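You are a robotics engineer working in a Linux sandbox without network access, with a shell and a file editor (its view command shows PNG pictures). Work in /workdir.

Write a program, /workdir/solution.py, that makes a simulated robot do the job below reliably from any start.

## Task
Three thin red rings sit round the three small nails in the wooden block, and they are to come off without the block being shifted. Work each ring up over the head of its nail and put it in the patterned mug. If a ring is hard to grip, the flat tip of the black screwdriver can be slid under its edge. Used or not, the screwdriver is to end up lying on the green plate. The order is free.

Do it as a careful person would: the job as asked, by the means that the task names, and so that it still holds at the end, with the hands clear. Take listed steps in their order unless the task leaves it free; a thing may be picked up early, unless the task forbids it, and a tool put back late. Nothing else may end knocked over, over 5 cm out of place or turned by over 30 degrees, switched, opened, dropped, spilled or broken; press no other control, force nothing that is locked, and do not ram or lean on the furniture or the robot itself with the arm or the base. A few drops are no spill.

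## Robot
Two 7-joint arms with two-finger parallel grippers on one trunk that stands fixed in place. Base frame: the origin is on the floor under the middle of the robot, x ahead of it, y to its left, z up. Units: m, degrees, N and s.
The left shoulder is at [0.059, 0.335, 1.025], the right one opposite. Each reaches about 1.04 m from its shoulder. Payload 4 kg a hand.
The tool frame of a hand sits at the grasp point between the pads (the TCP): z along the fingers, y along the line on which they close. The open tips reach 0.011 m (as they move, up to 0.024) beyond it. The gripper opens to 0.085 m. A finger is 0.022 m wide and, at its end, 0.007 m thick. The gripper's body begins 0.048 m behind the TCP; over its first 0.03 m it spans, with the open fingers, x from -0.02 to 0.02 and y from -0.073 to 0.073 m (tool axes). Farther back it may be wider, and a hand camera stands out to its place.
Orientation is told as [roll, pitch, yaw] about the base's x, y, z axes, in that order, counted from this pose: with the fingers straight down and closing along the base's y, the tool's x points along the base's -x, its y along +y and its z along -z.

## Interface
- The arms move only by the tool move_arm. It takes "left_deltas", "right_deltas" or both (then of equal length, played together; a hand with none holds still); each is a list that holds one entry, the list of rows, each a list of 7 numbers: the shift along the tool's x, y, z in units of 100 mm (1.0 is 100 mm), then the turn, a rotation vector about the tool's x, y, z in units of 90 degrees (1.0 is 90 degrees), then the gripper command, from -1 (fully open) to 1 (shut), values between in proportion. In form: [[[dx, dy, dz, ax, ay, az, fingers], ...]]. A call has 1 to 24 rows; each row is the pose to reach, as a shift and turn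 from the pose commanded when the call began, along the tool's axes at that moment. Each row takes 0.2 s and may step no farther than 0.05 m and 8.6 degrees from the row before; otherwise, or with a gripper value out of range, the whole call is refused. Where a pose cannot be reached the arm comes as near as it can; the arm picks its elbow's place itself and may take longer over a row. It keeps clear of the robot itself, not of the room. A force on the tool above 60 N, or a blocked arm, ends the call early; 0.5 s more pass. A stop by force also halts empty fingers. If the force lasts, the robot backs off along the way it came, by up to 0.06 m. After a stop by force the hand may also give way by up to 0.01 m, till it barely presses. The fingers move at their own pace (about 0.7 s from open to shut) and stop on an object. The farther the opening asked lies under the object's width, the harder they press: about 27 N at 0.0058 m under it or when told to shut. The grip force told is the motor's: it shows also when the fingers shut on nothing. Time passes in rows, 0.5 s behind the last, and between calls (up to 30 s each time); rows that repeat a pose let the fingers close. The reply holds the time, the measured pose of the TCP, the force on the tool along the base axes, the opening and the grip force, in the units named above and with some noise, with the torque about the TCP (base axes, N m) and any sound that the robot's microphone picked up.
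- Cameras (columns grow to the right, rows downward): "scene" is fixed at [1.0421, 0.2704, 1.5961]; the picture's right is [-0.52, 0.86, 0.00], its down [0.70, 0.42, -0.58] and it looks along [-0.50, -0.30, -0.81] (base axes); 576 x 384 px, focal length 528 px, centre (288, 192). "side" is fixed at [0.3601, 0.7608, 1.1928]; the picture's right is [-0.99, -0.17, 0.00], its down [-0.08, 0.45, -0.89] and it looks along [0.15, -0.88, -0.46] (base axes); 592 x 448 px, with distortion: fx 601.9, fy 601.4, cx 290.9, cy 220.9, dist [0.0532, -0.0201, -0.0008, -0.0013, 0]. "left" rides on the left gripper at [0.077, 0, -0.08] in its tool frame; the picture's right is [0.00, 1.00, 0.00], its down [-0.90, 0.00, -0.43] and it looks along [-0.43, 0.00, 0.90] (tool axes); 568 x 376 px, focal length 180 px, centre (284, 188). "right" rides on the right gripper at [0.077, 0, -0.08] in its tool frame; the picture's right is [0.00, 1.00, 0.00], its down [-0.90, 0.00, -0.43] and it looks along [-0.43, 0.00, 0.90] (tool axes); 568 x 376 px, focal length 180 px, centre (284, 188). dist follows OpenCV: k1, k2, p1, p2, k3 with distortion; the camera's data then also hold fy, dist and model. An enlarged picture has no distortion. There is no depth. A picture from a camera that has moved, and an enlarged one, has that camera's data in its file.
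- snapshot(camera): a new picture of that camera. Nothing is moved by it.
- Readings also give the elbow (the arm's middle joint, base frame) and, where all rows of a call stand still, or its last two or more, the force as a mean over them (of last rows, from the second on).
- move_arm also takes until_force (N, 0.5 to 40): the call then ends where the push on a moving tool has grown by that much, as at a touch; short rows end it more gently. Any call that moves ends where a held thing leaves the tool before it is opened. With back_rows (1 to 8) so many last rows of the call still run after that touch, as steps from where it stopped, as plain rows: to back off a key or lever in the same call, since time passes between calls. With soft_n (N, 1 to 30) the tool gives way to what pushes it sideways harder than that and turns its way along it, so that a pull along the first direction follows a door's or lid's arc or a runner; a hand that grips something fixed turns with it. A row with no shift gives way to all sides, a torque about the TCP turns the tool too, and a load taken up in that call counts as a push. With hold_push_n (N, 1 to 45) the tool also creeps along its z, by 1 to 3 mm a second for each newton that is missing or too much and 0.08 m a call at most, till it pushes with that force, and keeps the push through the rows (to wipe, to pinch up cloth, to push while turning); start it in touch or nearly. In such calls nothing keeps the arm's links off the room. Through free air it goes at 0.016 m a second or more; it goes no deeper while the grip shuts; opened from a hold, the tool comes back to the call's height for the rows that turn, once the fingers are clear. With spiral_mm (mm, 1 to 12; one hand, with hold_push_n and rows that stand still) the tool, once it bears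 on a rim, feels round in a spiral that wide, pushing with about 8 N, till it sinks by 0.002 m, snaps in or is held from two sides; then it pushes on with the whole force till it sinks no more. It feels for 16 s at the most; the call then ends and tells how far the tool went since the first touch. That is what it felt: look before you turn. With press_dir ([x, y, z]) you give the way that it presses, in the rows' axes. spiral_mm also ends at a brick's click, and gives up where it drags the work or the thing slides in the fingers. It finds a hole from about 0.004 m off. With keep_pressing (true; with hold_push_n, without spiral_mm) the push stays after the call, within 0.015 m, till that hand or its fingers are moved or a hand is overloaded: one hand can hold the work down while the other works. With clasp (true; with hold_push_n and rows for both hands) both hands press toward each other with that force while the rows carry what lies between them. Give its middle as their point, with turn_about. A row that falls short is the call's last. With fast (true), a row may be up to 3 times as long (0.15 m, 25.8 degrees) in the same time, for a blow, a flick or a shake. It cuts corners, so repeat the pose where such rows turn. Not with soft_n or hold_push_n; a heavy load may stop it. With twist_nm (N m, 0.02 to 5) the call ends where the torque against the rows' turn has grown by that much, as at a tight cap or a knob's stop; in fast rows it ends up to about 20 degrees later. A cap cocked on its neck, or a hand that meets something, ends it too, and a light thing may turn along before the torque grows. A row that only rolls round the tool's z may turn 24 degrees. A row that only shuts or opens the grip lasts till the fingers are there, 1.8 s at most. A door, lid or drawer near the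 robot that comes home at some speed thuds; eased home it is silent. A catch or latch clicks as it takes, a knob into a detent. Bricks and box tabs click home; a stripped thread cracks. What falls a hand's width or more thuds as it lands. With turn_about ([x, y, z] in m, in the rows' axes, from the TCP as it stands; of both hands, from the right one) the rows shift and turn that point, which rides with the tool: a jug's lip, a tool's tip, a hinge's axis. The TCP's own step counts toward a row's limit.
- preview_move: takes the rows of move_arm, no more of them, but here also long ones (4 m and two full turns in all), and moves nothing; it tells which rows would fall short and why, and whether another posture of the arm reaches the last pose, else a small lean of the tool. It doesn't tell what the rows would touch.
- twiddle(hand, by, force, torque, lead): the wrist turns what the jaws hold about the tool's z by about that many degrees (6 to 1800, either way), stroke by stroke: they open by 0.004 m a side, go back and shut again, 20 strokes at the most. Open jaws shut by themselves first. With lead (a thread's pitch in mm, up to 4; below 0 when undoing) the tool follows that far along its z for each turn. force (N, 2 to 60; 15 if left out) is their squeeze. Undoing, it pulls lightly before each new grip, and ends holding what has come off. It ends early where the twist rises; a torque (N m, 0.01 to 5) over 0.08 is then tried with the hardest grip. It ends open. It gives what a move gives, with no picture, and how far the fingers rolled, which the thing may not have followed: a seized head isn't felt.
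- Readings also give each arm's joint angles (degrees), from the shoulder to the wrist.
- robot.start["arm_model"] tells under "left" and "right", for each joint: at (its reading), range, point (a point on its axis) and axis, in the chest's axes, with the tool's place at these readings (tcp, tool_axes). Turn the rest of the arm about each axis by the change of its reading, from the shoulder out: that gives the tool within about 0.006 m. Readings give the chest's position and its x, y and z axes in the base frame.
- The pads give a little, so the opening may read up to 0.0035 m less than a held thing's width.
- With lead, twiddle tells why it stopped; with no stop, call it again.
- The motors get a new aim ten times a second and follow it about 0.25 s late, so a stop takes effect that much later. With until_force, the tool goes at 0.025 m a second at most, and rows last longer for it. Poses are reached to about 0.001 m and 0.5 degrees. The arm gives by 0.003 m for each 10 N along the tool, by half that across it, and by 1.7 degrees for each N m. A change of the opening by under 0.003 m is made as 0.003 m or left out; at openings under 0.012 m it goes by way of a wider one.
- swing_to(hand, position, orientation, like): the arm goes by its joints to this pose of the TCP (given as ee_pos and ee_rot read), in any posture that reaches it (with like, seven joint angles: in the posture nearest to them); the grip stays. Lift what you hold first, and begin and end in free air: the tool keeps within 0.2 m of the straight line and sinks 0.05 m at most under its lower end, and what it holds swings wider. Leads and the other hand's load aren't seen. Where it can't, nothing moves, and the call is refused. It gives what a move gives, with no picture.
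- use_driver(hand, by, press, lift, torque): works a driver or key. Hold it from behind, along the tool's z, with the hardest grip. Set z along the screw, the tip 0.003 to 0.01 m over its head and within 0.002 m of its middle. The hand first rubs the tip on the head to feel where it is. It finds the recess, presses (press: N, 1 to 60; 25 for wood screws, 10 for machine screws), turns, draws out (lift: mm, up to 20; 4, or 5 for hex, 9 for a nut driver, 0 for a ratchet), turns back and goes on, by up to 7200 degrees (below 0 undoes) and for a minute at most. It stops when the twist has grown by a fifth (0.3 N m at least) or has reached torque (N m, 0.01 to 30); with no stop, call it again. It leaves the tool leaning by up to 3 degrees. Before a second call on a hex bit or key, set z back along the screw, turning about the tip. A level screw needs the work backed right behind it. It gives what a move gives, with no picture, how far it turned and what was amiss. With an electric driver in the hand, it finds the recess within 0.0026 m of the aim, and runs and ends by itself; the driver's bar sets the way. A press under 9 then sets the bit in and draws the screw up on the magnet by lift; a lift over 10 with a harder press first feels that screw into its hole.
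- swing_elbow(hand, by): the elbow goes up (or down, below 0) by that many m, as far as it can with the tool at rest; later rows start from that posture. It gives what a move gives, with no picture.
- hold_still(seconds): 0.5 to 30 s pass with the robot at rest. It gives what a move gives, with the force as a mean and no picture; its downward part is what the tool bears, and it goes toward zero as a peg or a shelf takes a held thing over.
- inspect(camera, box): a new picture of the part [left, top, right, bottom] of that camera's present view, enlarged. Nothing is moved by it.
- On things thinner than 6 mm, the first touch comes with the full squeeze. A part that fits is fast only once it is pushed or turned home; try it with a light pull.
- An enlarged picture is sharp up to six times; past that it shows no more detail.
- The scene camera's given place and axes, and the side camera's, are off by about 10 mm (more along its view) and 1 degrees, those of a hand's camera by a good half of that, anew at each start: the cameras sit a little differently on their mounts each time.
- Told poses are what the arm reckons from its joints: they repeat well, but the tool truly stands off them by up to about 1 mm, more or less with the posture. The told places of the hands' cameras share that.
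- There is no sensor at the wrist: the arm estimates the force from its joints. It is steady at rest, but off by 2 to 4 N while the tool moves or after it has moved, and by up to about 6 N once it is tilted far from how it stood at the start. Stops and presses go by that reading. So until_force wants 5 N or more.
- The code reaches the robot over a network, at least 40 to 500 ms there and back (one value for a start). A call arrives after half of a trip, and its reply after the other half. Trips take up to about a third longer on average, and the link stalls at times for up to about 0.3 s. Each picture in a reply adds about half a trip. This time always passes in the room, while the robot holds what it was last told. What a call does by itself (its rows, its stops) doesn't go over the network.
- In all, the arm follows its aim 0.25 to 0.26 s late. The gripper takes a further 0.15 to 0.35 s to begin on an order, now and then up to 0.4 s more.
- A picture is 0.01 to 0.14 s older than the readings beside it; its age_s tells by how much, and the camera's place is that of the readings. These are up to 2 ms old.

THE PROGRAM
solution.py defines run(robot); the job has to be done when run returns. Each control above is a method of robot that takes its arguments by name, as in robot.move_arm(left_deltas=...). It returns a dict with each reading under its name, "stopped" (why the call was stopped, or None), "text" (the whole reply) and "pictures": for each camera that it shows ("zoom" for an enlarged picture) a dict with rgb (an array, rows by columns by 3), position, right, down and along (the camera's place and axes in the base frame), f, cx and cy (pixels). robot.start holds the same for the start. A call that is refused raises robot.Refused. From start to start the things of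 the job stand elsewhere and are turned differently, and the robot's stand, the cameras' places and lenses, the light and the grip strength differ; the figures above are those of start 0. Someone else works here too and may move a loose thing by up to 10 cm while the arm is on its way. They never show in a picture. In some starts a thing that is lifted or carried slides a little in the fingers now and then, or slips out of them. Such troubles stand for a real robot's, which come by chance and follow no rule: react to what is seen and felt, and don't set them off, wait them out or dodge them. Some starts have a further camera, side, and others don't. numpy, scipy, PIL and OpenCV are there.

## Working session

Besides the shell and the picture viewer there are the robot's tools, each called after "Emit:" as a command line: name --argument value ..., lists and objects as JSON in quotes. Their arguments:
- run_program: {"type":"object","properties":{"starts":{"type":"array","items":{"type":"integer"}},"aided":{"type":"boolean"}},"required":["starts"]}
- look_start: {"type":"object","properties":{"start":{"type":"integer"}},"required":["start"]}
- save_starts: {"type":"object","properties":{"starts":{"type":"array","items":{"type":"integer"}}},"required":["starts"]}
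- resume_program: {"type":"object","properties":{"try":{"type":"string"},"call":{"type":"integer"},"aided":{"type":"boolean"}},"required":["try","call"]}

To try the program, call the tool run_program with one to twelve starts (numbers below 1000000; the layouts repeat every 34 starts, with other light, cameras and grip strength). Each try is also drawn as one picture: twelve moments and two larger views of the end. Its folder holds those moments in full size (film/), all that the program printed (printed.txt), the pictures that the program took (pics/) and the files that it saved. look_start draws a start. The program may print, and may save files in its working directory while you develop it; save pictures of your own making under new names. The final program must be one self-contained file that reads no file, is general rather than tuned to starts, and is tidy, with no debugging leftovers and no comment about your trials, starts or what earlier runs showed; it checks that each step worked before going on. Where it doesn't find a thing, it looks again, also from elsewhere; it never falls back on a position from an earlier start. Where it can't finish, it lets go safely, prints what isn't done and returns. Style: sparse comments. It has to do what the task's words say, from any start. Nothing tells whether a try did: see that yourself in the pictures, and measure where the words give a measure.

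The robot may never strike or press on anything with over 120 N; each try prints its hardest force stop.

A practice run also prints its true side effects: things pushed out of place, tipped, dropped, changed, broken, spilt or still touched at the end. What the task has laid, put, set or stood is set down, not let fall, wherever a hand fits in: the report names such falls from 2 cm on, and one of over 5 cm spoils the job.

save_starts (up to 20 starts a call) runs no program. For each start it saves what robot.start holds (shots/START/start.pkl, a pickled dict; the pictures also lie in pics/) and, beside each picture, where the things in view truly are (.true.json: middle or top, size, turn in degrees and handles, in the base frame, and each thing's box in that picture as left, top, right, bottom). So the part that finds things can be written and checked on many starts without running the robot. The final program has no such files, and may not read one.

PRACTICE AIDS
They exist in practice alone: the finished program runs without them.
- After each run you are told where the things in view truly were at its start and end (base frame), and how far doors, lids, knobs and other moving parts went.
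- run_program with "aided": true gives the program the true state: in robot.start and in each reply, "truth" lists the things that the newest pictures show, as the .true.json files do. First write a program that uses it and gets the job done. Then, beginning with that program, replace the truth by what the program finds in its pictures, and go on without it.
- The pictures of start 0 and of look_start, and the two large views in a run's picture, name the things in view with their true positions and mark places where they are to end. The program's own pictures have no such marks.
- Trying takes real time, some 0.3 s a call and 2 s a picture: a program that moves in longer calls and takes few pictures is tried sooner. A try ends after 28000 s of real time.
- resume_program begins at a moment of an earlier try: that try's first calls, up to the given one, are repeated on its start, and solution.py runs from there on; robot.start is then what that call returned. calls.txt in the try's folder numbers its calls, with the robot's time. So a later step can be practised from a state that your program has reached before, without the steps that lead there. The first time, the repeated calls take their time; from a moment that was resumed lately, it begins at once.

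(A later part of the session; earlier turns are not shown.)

View /workdir/runs/055_start2108/film.png

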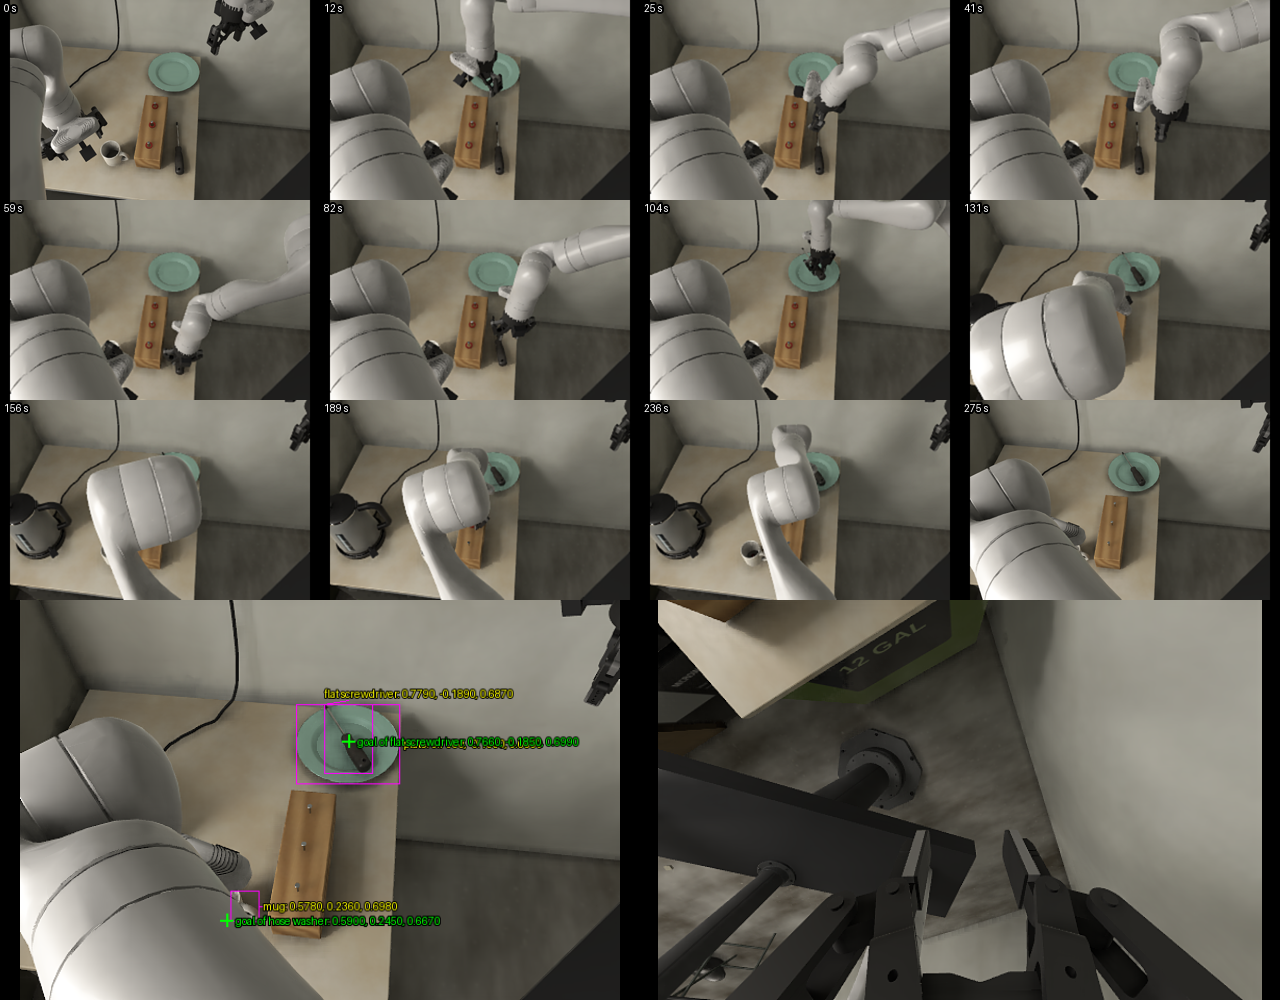

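Emit:
run_program --starts '[2110,2111,2112,2113,2114,2115,2116,2117,2118,2119,2120,2121]'

```text
start 2110: the program ran to its end; ended at 278 s after 186 calls; force stops 0; side effects: none; picture: runs/056_start2110/film.png
truly, at the start (base frame, m): hose washer middle [0.516, 0.134, 0.749], turned -135.0 degrees; mug middle [0.68, 0.139, 0.698], turned 129.0 degrees; hose washer middle [0.573, 0.078, 0.749], turned -135.0 degrees; hose washer middle [0.629, 0.021, 0.749], turned -90.0 degrees; flat screwdriver middle [0.457, 0.014, 0.673], turned -29.0 degrees; plate middle [0.805, -0.151, 0.669], turned -129.0 degrees; first nail middle [0.516, 0.134, 0.761], slid to 0.0 (shut 0.0, open 0.022); second nail middle [0.573, 0.078, 0.761], slid to 0.0 (shut 0.0, open 0.022); blocking with nails middle [0.573, 0.078, 0.702], turned -135.0 degrees; third nail middle [0.629, 0.021, 0.761], slid to 0.0 (shut 0.0, open 0.022); kettle lid middle [0.834, 0.416, 0.873], turned to -0.0 degrees (shut 0.0, open 82.0); kettle switch middle [0.724, 0.41, 0.696], turned to 0.0 degrees (shut 0.0, open 14.0); kettle middle [0.822, 0.391, 0.772], turned -115.0 degrees
truly, at the end (base frame, m): hose washer middle [0.69, 0.128, 0.673], turned -129.0 degrees; mug middle [0.68, 0.14, 0.698], turned 128.0 degrees; hose washer middle [0.689, 0.129, 0.669], turned -130.0 degrees; hose washer middle [0.691, 0.131, 0.666], turned -100.0 degrees; flat screwdriver middle [0.812, -0.136, 0.687], turned 75.0 degrees; plate middle [0.804, -0.151, 0.669], turned -130.0 degrees; first nail middle [0.516, 0.135, 0.761], slid to 0.0 (shut 0.0, open 0.022); second nail middle [0.572, 0.078, 0.761], slid to 0.0 (shut 0.0, open 0.022)
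truly, parts that move: first nail slides from 0 (shut) to 22 (open) mm: 0 at the start, 0 to 0 on the way, 0 at the end; second nail slides from 0 (shut) to 22 (open) mm: 0 at the start, 0 to 0 on the way, 0 at the end; third nail slides from 0 (shut) to 22 (open) mm: 0 at the start, 0 to 0 on the way, 0 at the end; kettle lid turns from 0 (shut) to 82 (open) degrees: -0 at the start, -0 to -0 on the way, -0 at the end; kettle switch turns from 0 (shut) to 14 (open) degrees: 0 at the start, 0 to 0 on the way, 0 at the end; microwave time dial turns from 0 (shut) to 330 (open) degrees: -0 at the start, -0 to -0 on the way, -0 at the end
Setback: the handle is not between the fingers.

start 2111: the program ran to its end; ended at 262 s after 165 calls; force stops 0; side effects: none; picture: runs/056_start2111/film.png
truly, at the start (base frame, m): hose washer middle [0.481, 0.099, 0.749], turned -135.0 degrees; mug middle [0.741, 0.104, 0.698], turned 116.0 degrees; hose washer middle [0.537, 0.043, 0.749], turned -135.0 degrees; hose washer middle [0.594, -0.014, 0.749], turned -90.0 degrees; flat screwdriver middle [0.491, -0.058, 0.673], turned -46.0 degrees; plate middle [0.751, -0.188, 0.669], turned -134.0 degrees; kettle lid middle [0.799, 0.381, 0.873], turned to -0.0 degrees (shut 0.0, open 82.0); first nail middle [0.481, 0.099, 0.761], slid to 0.0 (shut 0.0, open 0.022); second nail middle [0.537, 0.043, 0.761], slid to 0.0 (shut 0.0, open 0.022); kettle switch middle [0.689, 0.375, 0.696], turned to 0.0 degrees (shut 0.0, open 14.0); kettle middle [0.786, 0.356, 0.772], turned -115.0 degrees; blocking with nails middle [0.537, 0.043, 0.702], turned -135.0 degrees; third nail middle [0.594, -0.014, 0.761], slid to 0.0 (shut 0.0, open 0.022); kettle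 base middle [0.799, 0.384, 0.669], turned -115.0 degrees; plywood board middle [0.764, 0.127, 0.649], turned -135.0 degrees
truly, at the end (base frame, m): hose washer middle [0.75, 0.088, 0.673], turned -133.0 degrees; mug middle [0.742, 0.104, 0.698], turned 117.0 degrees; hose washer middle [0.751, 0.089, 0.669], turned -125.0 degrees; hose washer middle [0.752, 0.091, 0.666], turned -100.0 degrees; flat screwdriver middle [0.754, -0.195, 0.688], turned -44.0 degrees; plate middle [0.752, -0.188, 0.669], turned -134.0 degrees; first nail middle [0.481, 0.099, 0.761], slid to 0.0 (shut 0.0, open 0.022); second nail middle [0.537, 0.043, 0.761], slid to 0.0 (shut 0.0, open 0.022); kettle lid middle [0.798, 0.381, 0.873], turned to -0.0 degrees (shut 0.0, open 82.0)
truly, parts that move: kettle lid turns from 0 (shut) to 82 (open) degrees: -0 at the start, -0 to -0 on the way, -0 at the end; first nail slides from 0 (shut) to 22 (open) mm: 0 at the start, 0 to 0 on the way, 0 at the end; second nail slides from 0 (shut) to 22 (open) mm: 0 at the start, 0 to 0 on the way, 0 at the end; kettle switch turns from 0 (shut) to 14 (open) degrees: 0 at the start, 0 to 0 on the way, 0 at the end; third nail slides from 0 (shut) to 22 (open) mm: 0 at the start, 0 to 0 on the way, -0 at the end; microwave time dial turns from 0 (shut) to 330 (open) degrees: -0 at the start, -0 to -0 on the way, -0 at the end

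start 2112: the program ran to its end; ended at 233 s after 159 calls; force stops 0; side effects: none; picture: runs/056_start2112/film.png
truly, at the start (base frame, m): hose washer middle [0.36, -0.27, 0.749], turned 180.0 degrees; mug middle [0.715, -0.492, 0.698], turned -20.0 degrees; hose washer middle [0.36, -0.35, 0.749], turned 180.0 degrees; hose washer middle [0.36, -0.43, 0.749], turned -135.0 degrees; flat screwdriver middle [0.241, -0.368, 0.673], turned -102.0 degrees; plate middle [0.367, -0.672, 0.669], turned -84.0 degrees; third nail middle [0.36, -0.43, 0.761], slid to 0.0 (shut 0.0, open 0.022); second nail middle [0.36, -0.35, 0.761], slid to 0.0 (shut 0.0, open 0.022); blocking with nails middle [0.36, -0.35, 0.702], turned 180.0 degrees; first nail middle [0.36, -0.27, 0.761], slid to 0.0 (shut 0.0, open 0.022); kettle cord middle [0.638, -0.689, 0.787]; kettle plug middle [0.56, -0.801, 1.16], turned 180.0 degrees; plywood board middle [0.58, -0.45, 0.649], turned 180.0 degrees; kettle lid middle [0.784, -0.296, 0.873], turned to -0.0 degrees (shut 0.0, open 82.0)
truly, at the end (base frame, m): hose washer middle [0.699, -0.487, 0.672], turned 149.0 degrees; mug middle [0.714, -0.493, 0.698], turned -20.0 degrees; hose washer middle [0.699, -0.487, 0.668], turned 168.0 degrees; hose washer middle [0.711, -0.477, 0.666], turned -8.0 degrees; flat screwdriver middle [0.351, -0.665, 0.687], turned 151.0 degrees; plate middle [0.367, -0.672, 0.669], turned -84.0 degrees; second nail middle [0.36, -0.35, 0.761], slid to -0.0 (shut 0.0, open 0.022); first nail middle [0.36, -0.27, 0.761], slid to 0.0 (shut 0.0, open 0.022); third nail middle [0.36, -0.43, 0.761], slid to -0.0 (shut 0.0, open 0.022); blocking with nails middle [0.36, -0.35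, 0.702], turned 180.0 degrees; soda cup middle [0.58, 0.525, 0.815], turned 180.0 degrees; takeout box middle [0.62, 0.31, 0.76], turned -90.0 degrees; kettle lid middle [0.784, -0.296, 0.873], turned to -0.0 degrees (shut 0.0, open 82.0)
truly, parts that move: third nail slides from 0 (shut) to 22 (open) mm: 0 at the start, 0 to 0 on the way, -0 at the end; second nail slides from 0 (shut) to 22 (open) mm: 0 at the start, 0 to 0 on the way, -0 at the end; first nail slides from 0 (shut) to 22 (open) mm: 0 at the start, 0 to 0 on the way, 0 at the end; kettle lid turns from 0 (shut) to 82 (open) degrees: -0 at the start, -0 to -0 on the way, -0 at the end; kettle switch turns from 0 (shut) to 14 (open) degrees: 0 at the start, 0 to 0 on the way, 0 at the end

start 2113: the program ran to its end; ended at 256 s after 191 calls; force stops 0; side effects: none; picture: runs/056_start2113/film.png
truly, at the start (base frame, m): hose washer middle [0.481, 0.099, 0.749], turned -135.0 degrees; mug middle [0.607, 0.186, 0.698], turned 42.0 degrees; hose washer middle [0.537, 0.043, 0.749], turned -135.0 degrees; hose washer middle [0.594, -0.014, 0.749], turned -90.0 degrees; flat screwdriver middle [0.506, -0.137, 0.673], turned 134.0 degrees; plate middle [0.764, -0.141, 0.669], turned -135.0 degrees; first nail middle [0.481, 0.099, 0.761], slid to 0.0 (shut 0.0, open 0.022); second nail middle [0.537, 0.043, 0.761], slid to 0.0 (shut 0.0, open 0.022); third nail middle [0.594, -0.014, 0.761], slid to 0.0 (shut 0.0, open 0.022); blocking with nails middle [0.537, 0.043, 0.702], turned -135.0 degrees; kettle lid middle [0.799, 0.381, 0.873], turned to -0.0 degrees (shut 0.0, open 82.0); kettle switch middle [0.689, 0.375, 0.696], turned to 0.0 degrees (shut 0.0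, open 14.0); kettle middle [0.786, 0.356, 0.772], turned -115.0 degrees; plywood board middle [0.764, 0.127, 0.649], turned -135.0 degrees
truly, at the end (base frame, m): hose washer middle [0.596, 0.177, 0.666], turned -153.0 degrees; mug middle [0.607, 0.186, 0.698], turned 42.0 degrees; hose washer middle [0.595, 0.175, 0.669], turned -121.0 degrees; hose washer middle [0.596, 0.16, 0.682], turned -42.0 degrees; flat screwdriver middle [0.765, -0.142, 0.688], turned -30.0 degrees; plate middle [0.765, -0.142, 0.669], turned -135.0 degrees; first nail middle [0.481, 0.099, 0.761], slid to 0.0 (shut 0.0, open 0.022); second nail middle [0.537, 0.043, 0.761], slid to -0.0 (shut 0.0, open 0.022); kettle lid middle [0.798, 0.381, 0.873], turned to -0.0 degrees (shut 0.0, open 82.0)
truly, parts that move: first nail slides from 0 (shut) to 22 (open) mm: 0 at the start, 0 to 0 on the way, 0 at the end; second nail slides from 0 (shut) to 22 (open) mm: 0 at the start, 0 to 0 on the way, -0 at the end; third nail slides from 0 (shut) to 22 (open) mm: 0 at the start, 0 to 0 on the way, -0 at the end; kettle lid turns from 0 (shut) to 82 (open) degrees: -0 at the start, -0 to -0 on the way, -0 at the end; kettle switch turns from 0 (shut) to 14 (open) degrees: 0 at the start, 0 to 0 on the way, 0 at the end; microwave time dial turns from 0 (shut) to 330 (open) degrees: -0 at the start, -0 to -0 on the way, -0 at the end
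Setback: the left arm stopped: stopped in row 7 (left hand): the held thing left the tool; the commanded pose is now the measured one.

start 2114: the program ran to its end; ended at 194 s after 183 calls; force stops 0; side effects: none; picture: runs/056_start2114/film.png
truly, at the start (base frame, m): hose washer middle [0.516, 0.134, 0.749], turned -135.0 degrees; mug middle [0.538, 0.323, 0.698], turned 5.0 degrees; hose washer middle [0.573, 0.078, 0.749], turned -135.0 degrees; hose washer middle [0.629, 0.021, 0.749], turned -90.0 degrees; flat screwdriver middle [0.465, 0.018, 0.673], turned -60.0 degrees; plate middle [0.783, -0.182, 0.669], turned -40.0 degrees; first nail middle [0.516, 0.134, 0.761], slid to 0.0 (shut 0.0, open 0.022); third nail middle [0.629, 0.021, 0.761], slid to 0.0 (shut 0.0, open 0.022); second nail middle [0.573, 0.078, 0.761], slid to 0.0 (shut 0.0, open 0.022); kettle lid middle [0.834, 0.416, 0.873], turned to -0.0 degrees (shut 0.0, open 82.0); kettle switch middle [0.724, 0.41, 0.696], turned to 0.0 degrees (shut 0.0, open 14.0); blocking with nails middle [0.573, 0.078, 0.702], turned -135.0 degrees; kettle middle [0.822, 0.391, 0.772], turned -115.0 degrees; kettle base middle [0.835, 0.42, 0.669], turned -115.0 degrees
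truly, at the end (base frame, m): hose washer middle [0.522, 0.325, 0.666], turned -177.0 degrees; mug middle [0.538, 0.324, 0.698], turned 5.0 degrees; hose washer middle [0.523, 0.322, 0.669], turned -106.0 degrees; hose washer middle [0.523, 0.325, 0.673], turned -69.0 degrees; flat screwdriver middle [0.799, -0.185, 0.687], turned 1.0 degrees; plate middle [0.785, -0.182, 0.669], turned -40.0 degrees; first nail middle [0.516, 0.135, 0.761], slid to 0.0 (shut 0.0, open 0.022); second nail middle [0.573, 0.078, 0.761], slid to 0.0 (shut 0.0, open 0.022)
truly, parts that move: first nail slides from 0 (shut) to 22 (open) mm: 0 at the start, 0 to 0 on the way, 0 at the end; third nail slides from 0 (shut) to 22 (open) mm: 0 at the start, 0 to 0 on the way, -0 at the end; second nail slides from 0 (shut) to 22 (open) mm: 0 at the start, 0 to 0 on the way, 0 at the end; kettle lid turns from 0 (shut) to 82 (open) degrees: -0 at the start, -0 to -0 on the way, -0 at the end; kettle switch turns from 0 (shut) to 14 (open) degrees: 0 at the start, 0 to 0 on the way, 0 at the end; microwave time dial turns from 0 (shut) to 330 (open) degrees: -0 at the start, -0 to -0 on the way, -0 at the end; microwave start button slides from 0 (shut) to 2 (open) mm: -0 at the start, -0 to -0 on the way, -0 at the end

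start 2115: the program ran to its end; ended at 206 s after 163 calls; force stops 0; side effects: none; picture: runs/056_start2115/film.png
truly, at the start (base frame, m): hose washer middle [0.481, 0.099, 0.749], turned -135.0 degrees; mug middle [0.603, 0.203, 0.698], turned 93.0 degrees; hose washer middle [0.537, 0.043, 0.749], turned -135.0 degrees; hose washer middle [0.594, -0.014, 0.749], turned -90.0 degrees; flat screwdriver middle [0.462, -0.055, 0.673], turned 120.0 degrees; plate middle [0.735, -0.22, 0.669], turned -51.0 degrees; first nail middle [0.481, 0.099, 0.761], slid to 0.0 (shut 0.0, open 0.022); second nail middle [0.537, 0.043, 0.761], slid to 0.0 (shut 0.0, open 0.022); third nail middle [0.594, -0.014, 0.761], slid to 0.0 (shut 0.0, open 0.022); blocking with nails middle [0.537, 0.043, 0.702], turned -135.0 degrees; kettle lid middle [0.799, 0.381, 0.873], turned to -0.0 degrees (shut 0.0, open 82.0); kettle switch middle [0.689, 0.375, 0.696], turned to 0.0 degrees (shut 0.0, open 14.0); kettle middle [0.786, 0.356, 0.772], turned -115.0 degrees
truly, at the end (base frame, m): hose washer middle [0.605, 0.188, 0.666], turned -174.0 degrees; mug middle [0.603, 0.204, 0.698], turned 93.0 degrees; hose washer middle [0.618, 0.193, 0.668], turned -150.0 degrees; hose washer middle [0.589, 0.185, 0.668], turned -74.0 degrees; flat screwdriver middle [0.739, -0.208, 0.687], turned 75.0 degrees; plate middle [0.735, -0.219, 0.669], turned -51.0 degrees; first nail middle [0.48, 0.1, 0.761], slid to 0.0 (shut 0.0, open 0.022); second nail middle [0.537, 0.043, 0.761], slid to -0.0 (shut 0.0, open 0.022); kettle lid middle [0.798, 0.381, 0.873], turned to -0.0 degrees (shut 0.0, open 82.0)
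truly, parts that move: first nail slides from 0 (shut) to 22 (open) mm: 0 at the start, 0 to 0 on the way, 0 at the end; second nail slides from 0 (shut) to 22 (open) mm: 0 at the start, 0 to 0 on the way, -0 at the end; third nail slides from 0 (shut) to 22 (open) mm: 0 at the start, 0 to 0 on the way, -0 at the end; kettle lid turns from 0 (shut) to 82 (open) degrees: -0 at the start, -0 to -0 on the way, -0 at the end; kettle switch turns from 0 (shut) to 14 (open) degrees: 0 at the start, 0 to 0 on the way, 0 at the end; microwave time dial turns from 0 (shut) to 330 (open) degrees: -0 at the start, -0 to -0 on the way, -0 at the end

start 2116: the program ran to its end; ended at 284 s after 191 calls; force stops 0; side effects: none; picture: runs/056_start2116/film.png
truly, at the start (base frame, m): hose washer middle [0.445, 0.134, 0.749], turned -135.0 degrees; mug middle [0.517, 0.217, 0.698], turned -29.0 degrees; hose washer middle [0.502, 0.078, 0.749], turned -135.0 degrees; hose washer middle [0.559, 0.021, 0.749], turned -90.0 degrees; flat screwdriver middle [0.474, -0.049, 0.673], turned -45.0 degrees; plate middle [0.769, -0.137, 0.669], turned 132.0 degrees; first nail middle [0.445, 0.134, 0.761], slid to 0.0 (shut 0.0, open 0.022); second nail middle [0.502, 0.078, 0.761], slid to 0.0 (shut 0.0, open 0.022); third nail middle [0.559, 0.021, 0.761], slid to 0.0 (shut 0.0, open 0.022); blocking with nails middle [0.502, 0.078, 0.702], turned -135.0 degrees; kettle lid middle [0.763, 0.416, 0.873], turned to -0.0 degrees (shut 0.0, open 82.0); kettle switch middle [0.653, 0.41, 0.696], turned to 0.0 degrees (shut 0.0, open 14.0); kettle middle [0.751, 0.391, 0.772], turned -115.0 degrees; plywood board middle [0.728, 0.163, 0.649], turned -135.0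 degrees
truly, at the end (base frame, m): hose washer middle [0.504, 0.226, 0.666], turned -128.0 degrees; mug middle [0.517, 0.218, 0.698], turned -30.0 degrees; hose washer middle [0.504, 0.227, 0.669], turned -120.0 degrees; hose washer middle [0.496, 0.212, 0.67], turned -32.0 degrees; flat screwdriver middle [0.775, -0.138, 0.688], turned -15.0 degrees; plate middle [0.771, -0.138, 0.669], turned 133.0 degrees; first nail middle [0.445, 0.135, 0.761], slid to -0.0 (shut 0.0, open 0.022); second nail middle [0.502, 0.078, 0.761], slid to 0.0 (shut 0.0, open 0.022); blocking with nails middle [0.502, 0.078, 0.702], turned -135.0 degrees; kettle switch middle [0.653, 0.41, 0.696], turned to 0.0 degrees (shut 0.0, open 14.0)
truly, parts that move: first nail slides from 0 (shut) to 22 (open) mm: 0 at the start, 0 to 0 on the way, -0 at the end; second nail slides from 0 (shut) to 22 (open) mm: 0 at the start, 0 to 0 on the way, 0 at the end; third nail slides from 0 (shut) to 22 (open) mm: 0 at the start, 0 to 0 on the way, 0 at the end; kettle lid turns from 0 (shut) to 82 (open) degrees: -0 at the start, -0 to -0 on the way, -0 at the end; kettle switch turns from 0 (shut) to 14 (open) degrees: 0 at the start, 0 to 0 on the way, 0 at the end; microwave time dial turns from 0 (shut) to 330 (open) degrees: -0 at the start, -0 to -0 on the way, -0 at the end
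Setback: the right arm stopped: stopped in row 12 (right hand): the held thing left the tool; the commanded pose is now the measured one.

start 2117: the program ran to its end; ended at 318 s after 256 calls; force stops 0; side effects: none; picture: runs/056_start2117/film.png
truly, at the start (base frame, m): hose washer middle [0.445, 0.134, 0.749], turned -135.0 degrees; mug middle [0.52, 0.228, 0.698], turned 15.0 degrees; hose washer middle [0.502, 0.078, 0.749], turned -135.0 degrees; hose washer middle [0.559, 0.021, 0.749], turned -90.0 degrees; flat screwdriver middle [0.354, 0.018, 0.673], turned 141.0 degrees; plate middle [0.736, -0.134, 0.669], turned -138.0 degrees; first nail middle [0.445, 0.134, 0.761], slid to 0.0 (shut 0.0, open 0.022); third nail middle [0.559, 0.021, 0.761], slid to 0.0 (shut 0.0, open 0.022); second nail middle [0.502, 0.078, 0.761], slid to 0.0 (shut 0.0, open 0.022); kettle lid middle [0.763, 0.416, 0.873], turned to -0.0 degrees (shut 0.0, open 82.0); blocking with nails middle [0.502, 0.078, 0.702], turned -135.0 degrees; kettle switch middle [0.653, 0.41, 0.696], turned to 0.0 degrees (shut 0.0, open 14.0); kettle middle [0.751, 0.391, 0.772], turned -115.0 degrees
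truly, at the end (base frame, m): hose washer middle [0.504, 0.224, 0.666], turned -122.0 degrees; mug middle [0.52, 0.228, 0.698], turned 15.0 degrees; hose washer middle [0.493, 0.219, 0.669], turned -105.0 degrees; hose washer middle [0.511, 0.23, 0.67], turned -73.0 degrees; flat screwdriver middle [0.736, -0.127, 0.688], turned 57.0 degrees; plate middle [0.737, -0.132, 0.669], turned -138.0 degrees; first nail middle [0.445, 0.135, 0.761], slid to 0.0 (shut 0.0, open 0.022); second nail middle [0.502, 0.078, 0.761], slid to -0.0 (shut 0.0, open 0.022); blocking with nails middle [0.502, 0.078, 0.702], turned -135.0 degrees; kettle switch middle [0.653, 0.41, 0.696], turned to 0.0 degrees (shut 0.0, open 14.0)
truly, parts that move: first nail slides from 0 (shut) to 22 (open) mm: 0 at the start, 0 to 0 on the way, 0 at the end; third nail slides from 0 (shut) to 22 (open) mm: 0 at the start, 0 to 0 on the way, -0 at the end; second nail slides from 0 (shut) to 22 (open) mm: 0 at the start, 0 to 0 on the way, -0 at the end; kettle lid turns from 0 (shut) to 82 (open) degrees: -0 at the start, -0 to -0 on the way, -0 at the end; kettle switch turns from 0 (shut) to 14 (open) degrees: 0 at the start, 0 to 0 on the way, 0 at the end; microwave time dial turns from 0 (shut) to 330 (open) degrees: -0 at the start, -0 to -0 on the way, -0 at the end; microwave start button slides from 0 (shut) to 2 (open) mm: -0 at the start, -0 to -0 on the way, -0 at the end; microwave stop button slides from 0 (shut) to 2 (open) mm: -0 at the start, -0 to -0 on the way, -0 at the end
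Setback: the handle is not between the fingers.
Setback: the right arm stopped: stopped in row 4 (right hand): the held thing left the tool; the commanded pose is now the measured one.

start 2118: the program ran to its end; ended at 198 s after 165 calls; force stops 0; side effects: none; picture: runs/056_start2118/film.png
truly, at the start (base frame, m): hose washer middle [0.481, 0.099, 0.749], turned -135.0 degrees; mug middle [0.507, 0.262, 0.698], turned -177.0 degrees; hose washer middle [0.537, 0.043, 0.749], turned -135.0 degrees; hose washer middle [0.594, -0.014, 0.749], turned -90.0 degrees; flat screwdriver middle [0.484, -0.098, 0.673], turned 139.0 degrees; plate middle [0.718, -0.263, 0.669], turned 45.0 degrees; first nail middle [0.481, 0.099, 0.761], slid to 0.0 (shut 0.0, open 0.022); second nail middle [0.537, 0.043, 0.761], slid to 0.0 (shut 0.0, open 0.022); third nail middle [0.594, -0.014, 0.761], slid to 0.0 (shut 0.0, open 0.022); blocking with nails middle [0.537, 0.043, 0.702], turned -135.0 degrees; kettle lid middle [0.799, 0.381, 0.873], turned to -0.0 degrees (shut 0.0, open 82.0); kettle switch middle [0.689, 0.375, 0.696], turned to 0.0 degrees (shut 0.0, open 14.0)
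truly, at the end (base frame, m): hose washer middle [0.524, 0.265, 0.666], turned -174.0 degrees; mug middle [0.509, 0.263, 0.698], turned -177.0 degrees; hose washer middle [0.533, 0.272, 0.669], turned -109.0 degrees; hose washer middle [0.522, 0.263, 0.672], turned -70.0 degrees; flat screwdriver middle [0.715, -0.268, 0.688], turned -106.0 degrees; plate middle [0.719, -0.264, 0.669], turned 45.0 degrees; first nail middle [0.481, 0.099, 0.761], slid to 0.0 (shut 0.0, open 0.022); second nail middle [0.537, 0.043, 0.761], slid to -0.0 (shut 0.0, open 0.022); kettle lid middle [0.798, 0.381, 0.873], turned to -0.0 degrees (shut 0.0, open 82.0)
truly, parts that move: first nail slides from 0 (shut) to 22 (open) mm: 0 at the start, 0 to 0 on the way, 0 at the end; second nail slides from 0 (shut) to 22 (open) mm: 0 at the start, 0 to 0 on the way, -0 at the end; third nail slides from 0 (shut) to 22 (open) mm: 0 at the start, 0 to 0 on the way, -0 at the end; kettle lid turns from 0 (shut) to 82 (open) degrees: -0 at the start, -0 to -0 on the way, -0 at the end; kettle switch turns from 0 (shut) to 14 (open) degrees: 0 at the start, 0 to 0 on the way, 0 at the end; microwave time dial turns from 0 (shut) to 330 (open) degrees: -0 at the start, -0 to -0 on the way, -0 at the end

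start 2119: the program ran to its end; ended at 198 s after 168 calls; force stops 0; side effects: none; picture: runs/056_start2119/film.png
truly, at the start (base frame, m): hose washer middle [0.516, 0.134, 0.749], turned -135.0 degrees; mug middle [0.634, 0.208, 0.698], turned 138.0 degrees; hose washer middle [0.573, 0.078, 0.749], turned -135.0 degrees; hose washer middle [0.629, 0.021, 0.749], turned -90.0 degrees; flat screwdriver middle [0.546, -0.09, 0.673], turned -34.0 degrees; plate middle [0.83, -0.162, 0.669], turned 135.0 degrees; first nail middle [0.516, 0.134, 0.761], slid to 0.0 (shut 0.0, open 0.022); second nail middle [0.573, 0.078, 0.761], slid to 0.0 (shut 0.0, open 0.022); blocking with nails middle [0.573, 0.078, 0.702], turned -135.0 degrees; third nail middle [0.629, 0.021, 0.761], slid to 0.0 (shut 0.0, open 0.022); kettle lid middle [0.834, 0.416, 0.873], turned to -0.0 degrees (shut 0.0, open 82.0); kettle switch middle [0.724, 0.41, 0.696], turned to 0.0 degrees (shut 0.0, open 14.0)
truly, at the end (base frame, m): hose washer middle [0.648, 0.199, 0.669], turned -142.0 degrees; mug middle [0.636, 0.209, 0.698], turned 137.0 degrees; hose washer middle [0.647, 0.199, 0.666], turned -122.0 degrees; hose washer middle [0.625, 0.194, 0.677], turned -92.0 degrees; flat screwdriver middle [0.836, -0.151, 0.687], turned 76.0 degrees; plate middle [0.831, -0.161, 0.669], turned 135.0 degrees; first nail middle [0.516, 0.135, 0.761], slid to 0.0 (shut 0.0, open 0.022); second nail middle [0.573, 0.078, 0.761], slid to -0.0 (shut 0.0, open 0.022)
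truly, parts that move: first nail slides from 0 (shut) to 22 (open) mm: 0 at the start, 0 to 0 on the way, 0 at the end; second nail slides from 0 (shut) to 22 (open) mm: 0 at the start, 0 to 0 on the way, -0 at the end; third nail slides from 0 (shut) to 22 (open) mm: 0 at the start, 0 to 0 on the way, -0 at the end; kettle lid turns from 0 (shut) to 82 (open) degrees: -0 at the start, -0 to -0 on the way, -0 at the end; kettle switch turns from 0 (shut) to 14 (open) degrees: 0 at the start, 0 to 0 on the way, 0 at the end; microwave time dial turns from 0 (shut) to 330 (open) degrees: -0 at the start, -0 to -0 on the way, -0 at the end

start 2120: the program ran to its end; ended at 250 s after 173 calls; force stops 0; side effects: none; picture: runs/056_start2120/film.png
truly, at the start (base frame, m): hose washer middle [0.516, 0.134, 0.749], turned -135.0 degrees; mug middle [0.64, 0.203, 0.698], turned 99.0 degrees; hose washer middle [0.573, 0.078, 0.749], turned -135.0 degrees; hose washer middle [0.629, 0.021, 0.749], turned -90.0 degrees; flat screwdriver middle [0.501, 0.033, 0.673], turned 134.0 degrees; plate middle [0.799, -0.106, 0.669], turned -135.0 degrees; first nail middle [0.516, 0.134, 0.761], slid to 0.0 (shut 0.0, open 0.022); third nail middle [0.629, 0.021, 0.761], slid to 0.0 (shut 0.0, open 0.022); second nail middle [0.573, 0.078, 0.761], slid to 0.0 (shut 0.0, open 0.022); blocking with nails middle [0.573, 0.078, 0.702], turned -135.0 degrees; kettle lid middle [0.834, 0.416, 0.873], turned to -0.0 degrees (shut 0.0, open 82.0); kettle switch middle [0.724, 0.41, 0.696], turned to 0.0 degrees (shut 0.0, open 14.0); kettle middle [0.822, 0.391, 0.772], turned -115.0 degrees
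truly, at the end (base frame, m): hose washer middle [0.643, 0.188, 0.669], turned -120.0 degrees; mug middle [0.642, 0.202, 0.698], turned 101.0 degrees; hose washer middle [0.644, 0.188, 0.666], turned -110.0 degrees; hose washer middle [0.628, 0.187, 0.683], turned -153.0 degrees; flat screwdriver middle [0.804, -0.108, 0.688], turned -33.0 degrees; plate middle [0.799, -0.106, 0.669], turned -134.0 degrees; first nail middle [0.517, 0.134, 0.761], slid to -0.0 (shut 0.0, open 0.022); second nail middle [0.573, 0.078, 0.761], slid to -0.0 (shut 0.0, open 0.022)
truly, parts that move: first nail slides from 0 (shut) to 22 (open) mm: 0 at the start, 0 to 0 on the way, -0 at the end; third nail slides from 0 (shut) to 22 (open) mm: 0 at the start, 0 to 0 on the way, 0 at the end; second nail slides from 0 (shut) to 22 (open) mm: 0 at the start, 0 to 0 on the way, -0 at the end; kettle lid turns from 0 (shut) to 82 (open) degrees: -0 at the start, -0 to -0 on the way, -0 at the end; kettle switch turns from 0 (shut) to 14 (open) degrees: 0 at the start, 0 to 0 on the way, 0 at the end; microwave time dial turns from 0 (shut) to 330 (open) degrees: -0 at the start, -0 to -0 on the way, -0 at the end

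start 2121: the program ran to its end; ended at 217 s after 168 calls; force stops 0; side effects: none; picture: runs/056_start2121/film.png
truly, at the start (base frame, m): hose washer middle [0.481, 0.099, 0.749], turned -135.0 degrees; mug middle [0.715, 0.083, 0.698], turned 69.0 degrees; hose washer middle [0.537, 0.042, 0.749], turned -135.0 degrees; hose washer middle [0.594, -0.014, 0.749], turned -90.0 degrees; flat screwdriver middle [0.434, -0.037, 0.673], turned -50.0 degrees; plate middle [0.776, -0.187, 0.669], turned 129.0 degrees; first nail middle [0.481, 0.099, 0.761], slid to 0.0 (shut 0.0, open 0.022); kettle lid middle [0.799, 0.381, 0.873], turned to -0.0 degrees (shut 0.0, open 82.0); second nail middle [0.537, 0.042, 0.761], slid to 0.0 (shut 0.0, open 0.022); kettle switch middle [0.689, 0.375, 0.696], turned to 0.0 degrees (shut 0.0, open 14.0); kettle middle [0.786, 0.355, 0.772], turned -115.0 degrees; blocking with nails middle [0.537, 0.042, 0.702], turned -135.0 degrees; third nail middle [0.594, -0.014, 0.761], slid to 0.0 (shut 0.0, open 0.022); kettle base middle [0.8, 0.384, 0.669], turned -115.0 degrees; plywood board middle [0.764, 0.127, 0.649], turned -135.0 degrees
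truly, at the end (base frame, m): hose washer middle [0.71, 0.068, 0.673], turned -128.0 degrees; mug middle [0.714, 0.083, 0.698], turned 69.0 degrees; hose washer middle [0.71, 0.068, 0.669], turned -133.0 degrees; hose washer middle [0.71, 0.069, 0.666], turned -78.0 degrees; flat screwdriver middle [0.794, -0.188, 0.687], turned -1.0 degrees; plate middle [0.777, -0.186, 0.669], turned 128.0 degrees; first nail middle [0.481, 0.099, 0.761], slid to 0.0 (shut 0.0, open 0.022); second nail middle [0.538, 0.043, 0.761], slid to -0.0 (shut 0.0, open 0.022)
truly, parts that move: first nail slides from 0 (shut) to 22 (open) mm: 0 at the start, 0 to 0 on the way, 0 at the end; kettle lid turns from 0 (shut) to 82 (open) degrees: -0 at the start, -0 to -0 on the way, -0 at the end; second nail slides from 0 (shut) to 22 (open) mm: 0 at the start, 0 to 0 on the way, -0 at the end; kettle switch turns from 0 (shut) to 14 (open) degrees: 0 at the start, 0 to 0 on the way, 0 at the end; third nail slides from 0 (shut) to 22 (open) mm: 0 at the start, 0 to 0 on the way, -0 at the end; microwave time dial turns from 0 (shut) to 330 (open) degrees: -0 at the start, -0 to -0 on the way, -0 at the end
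```

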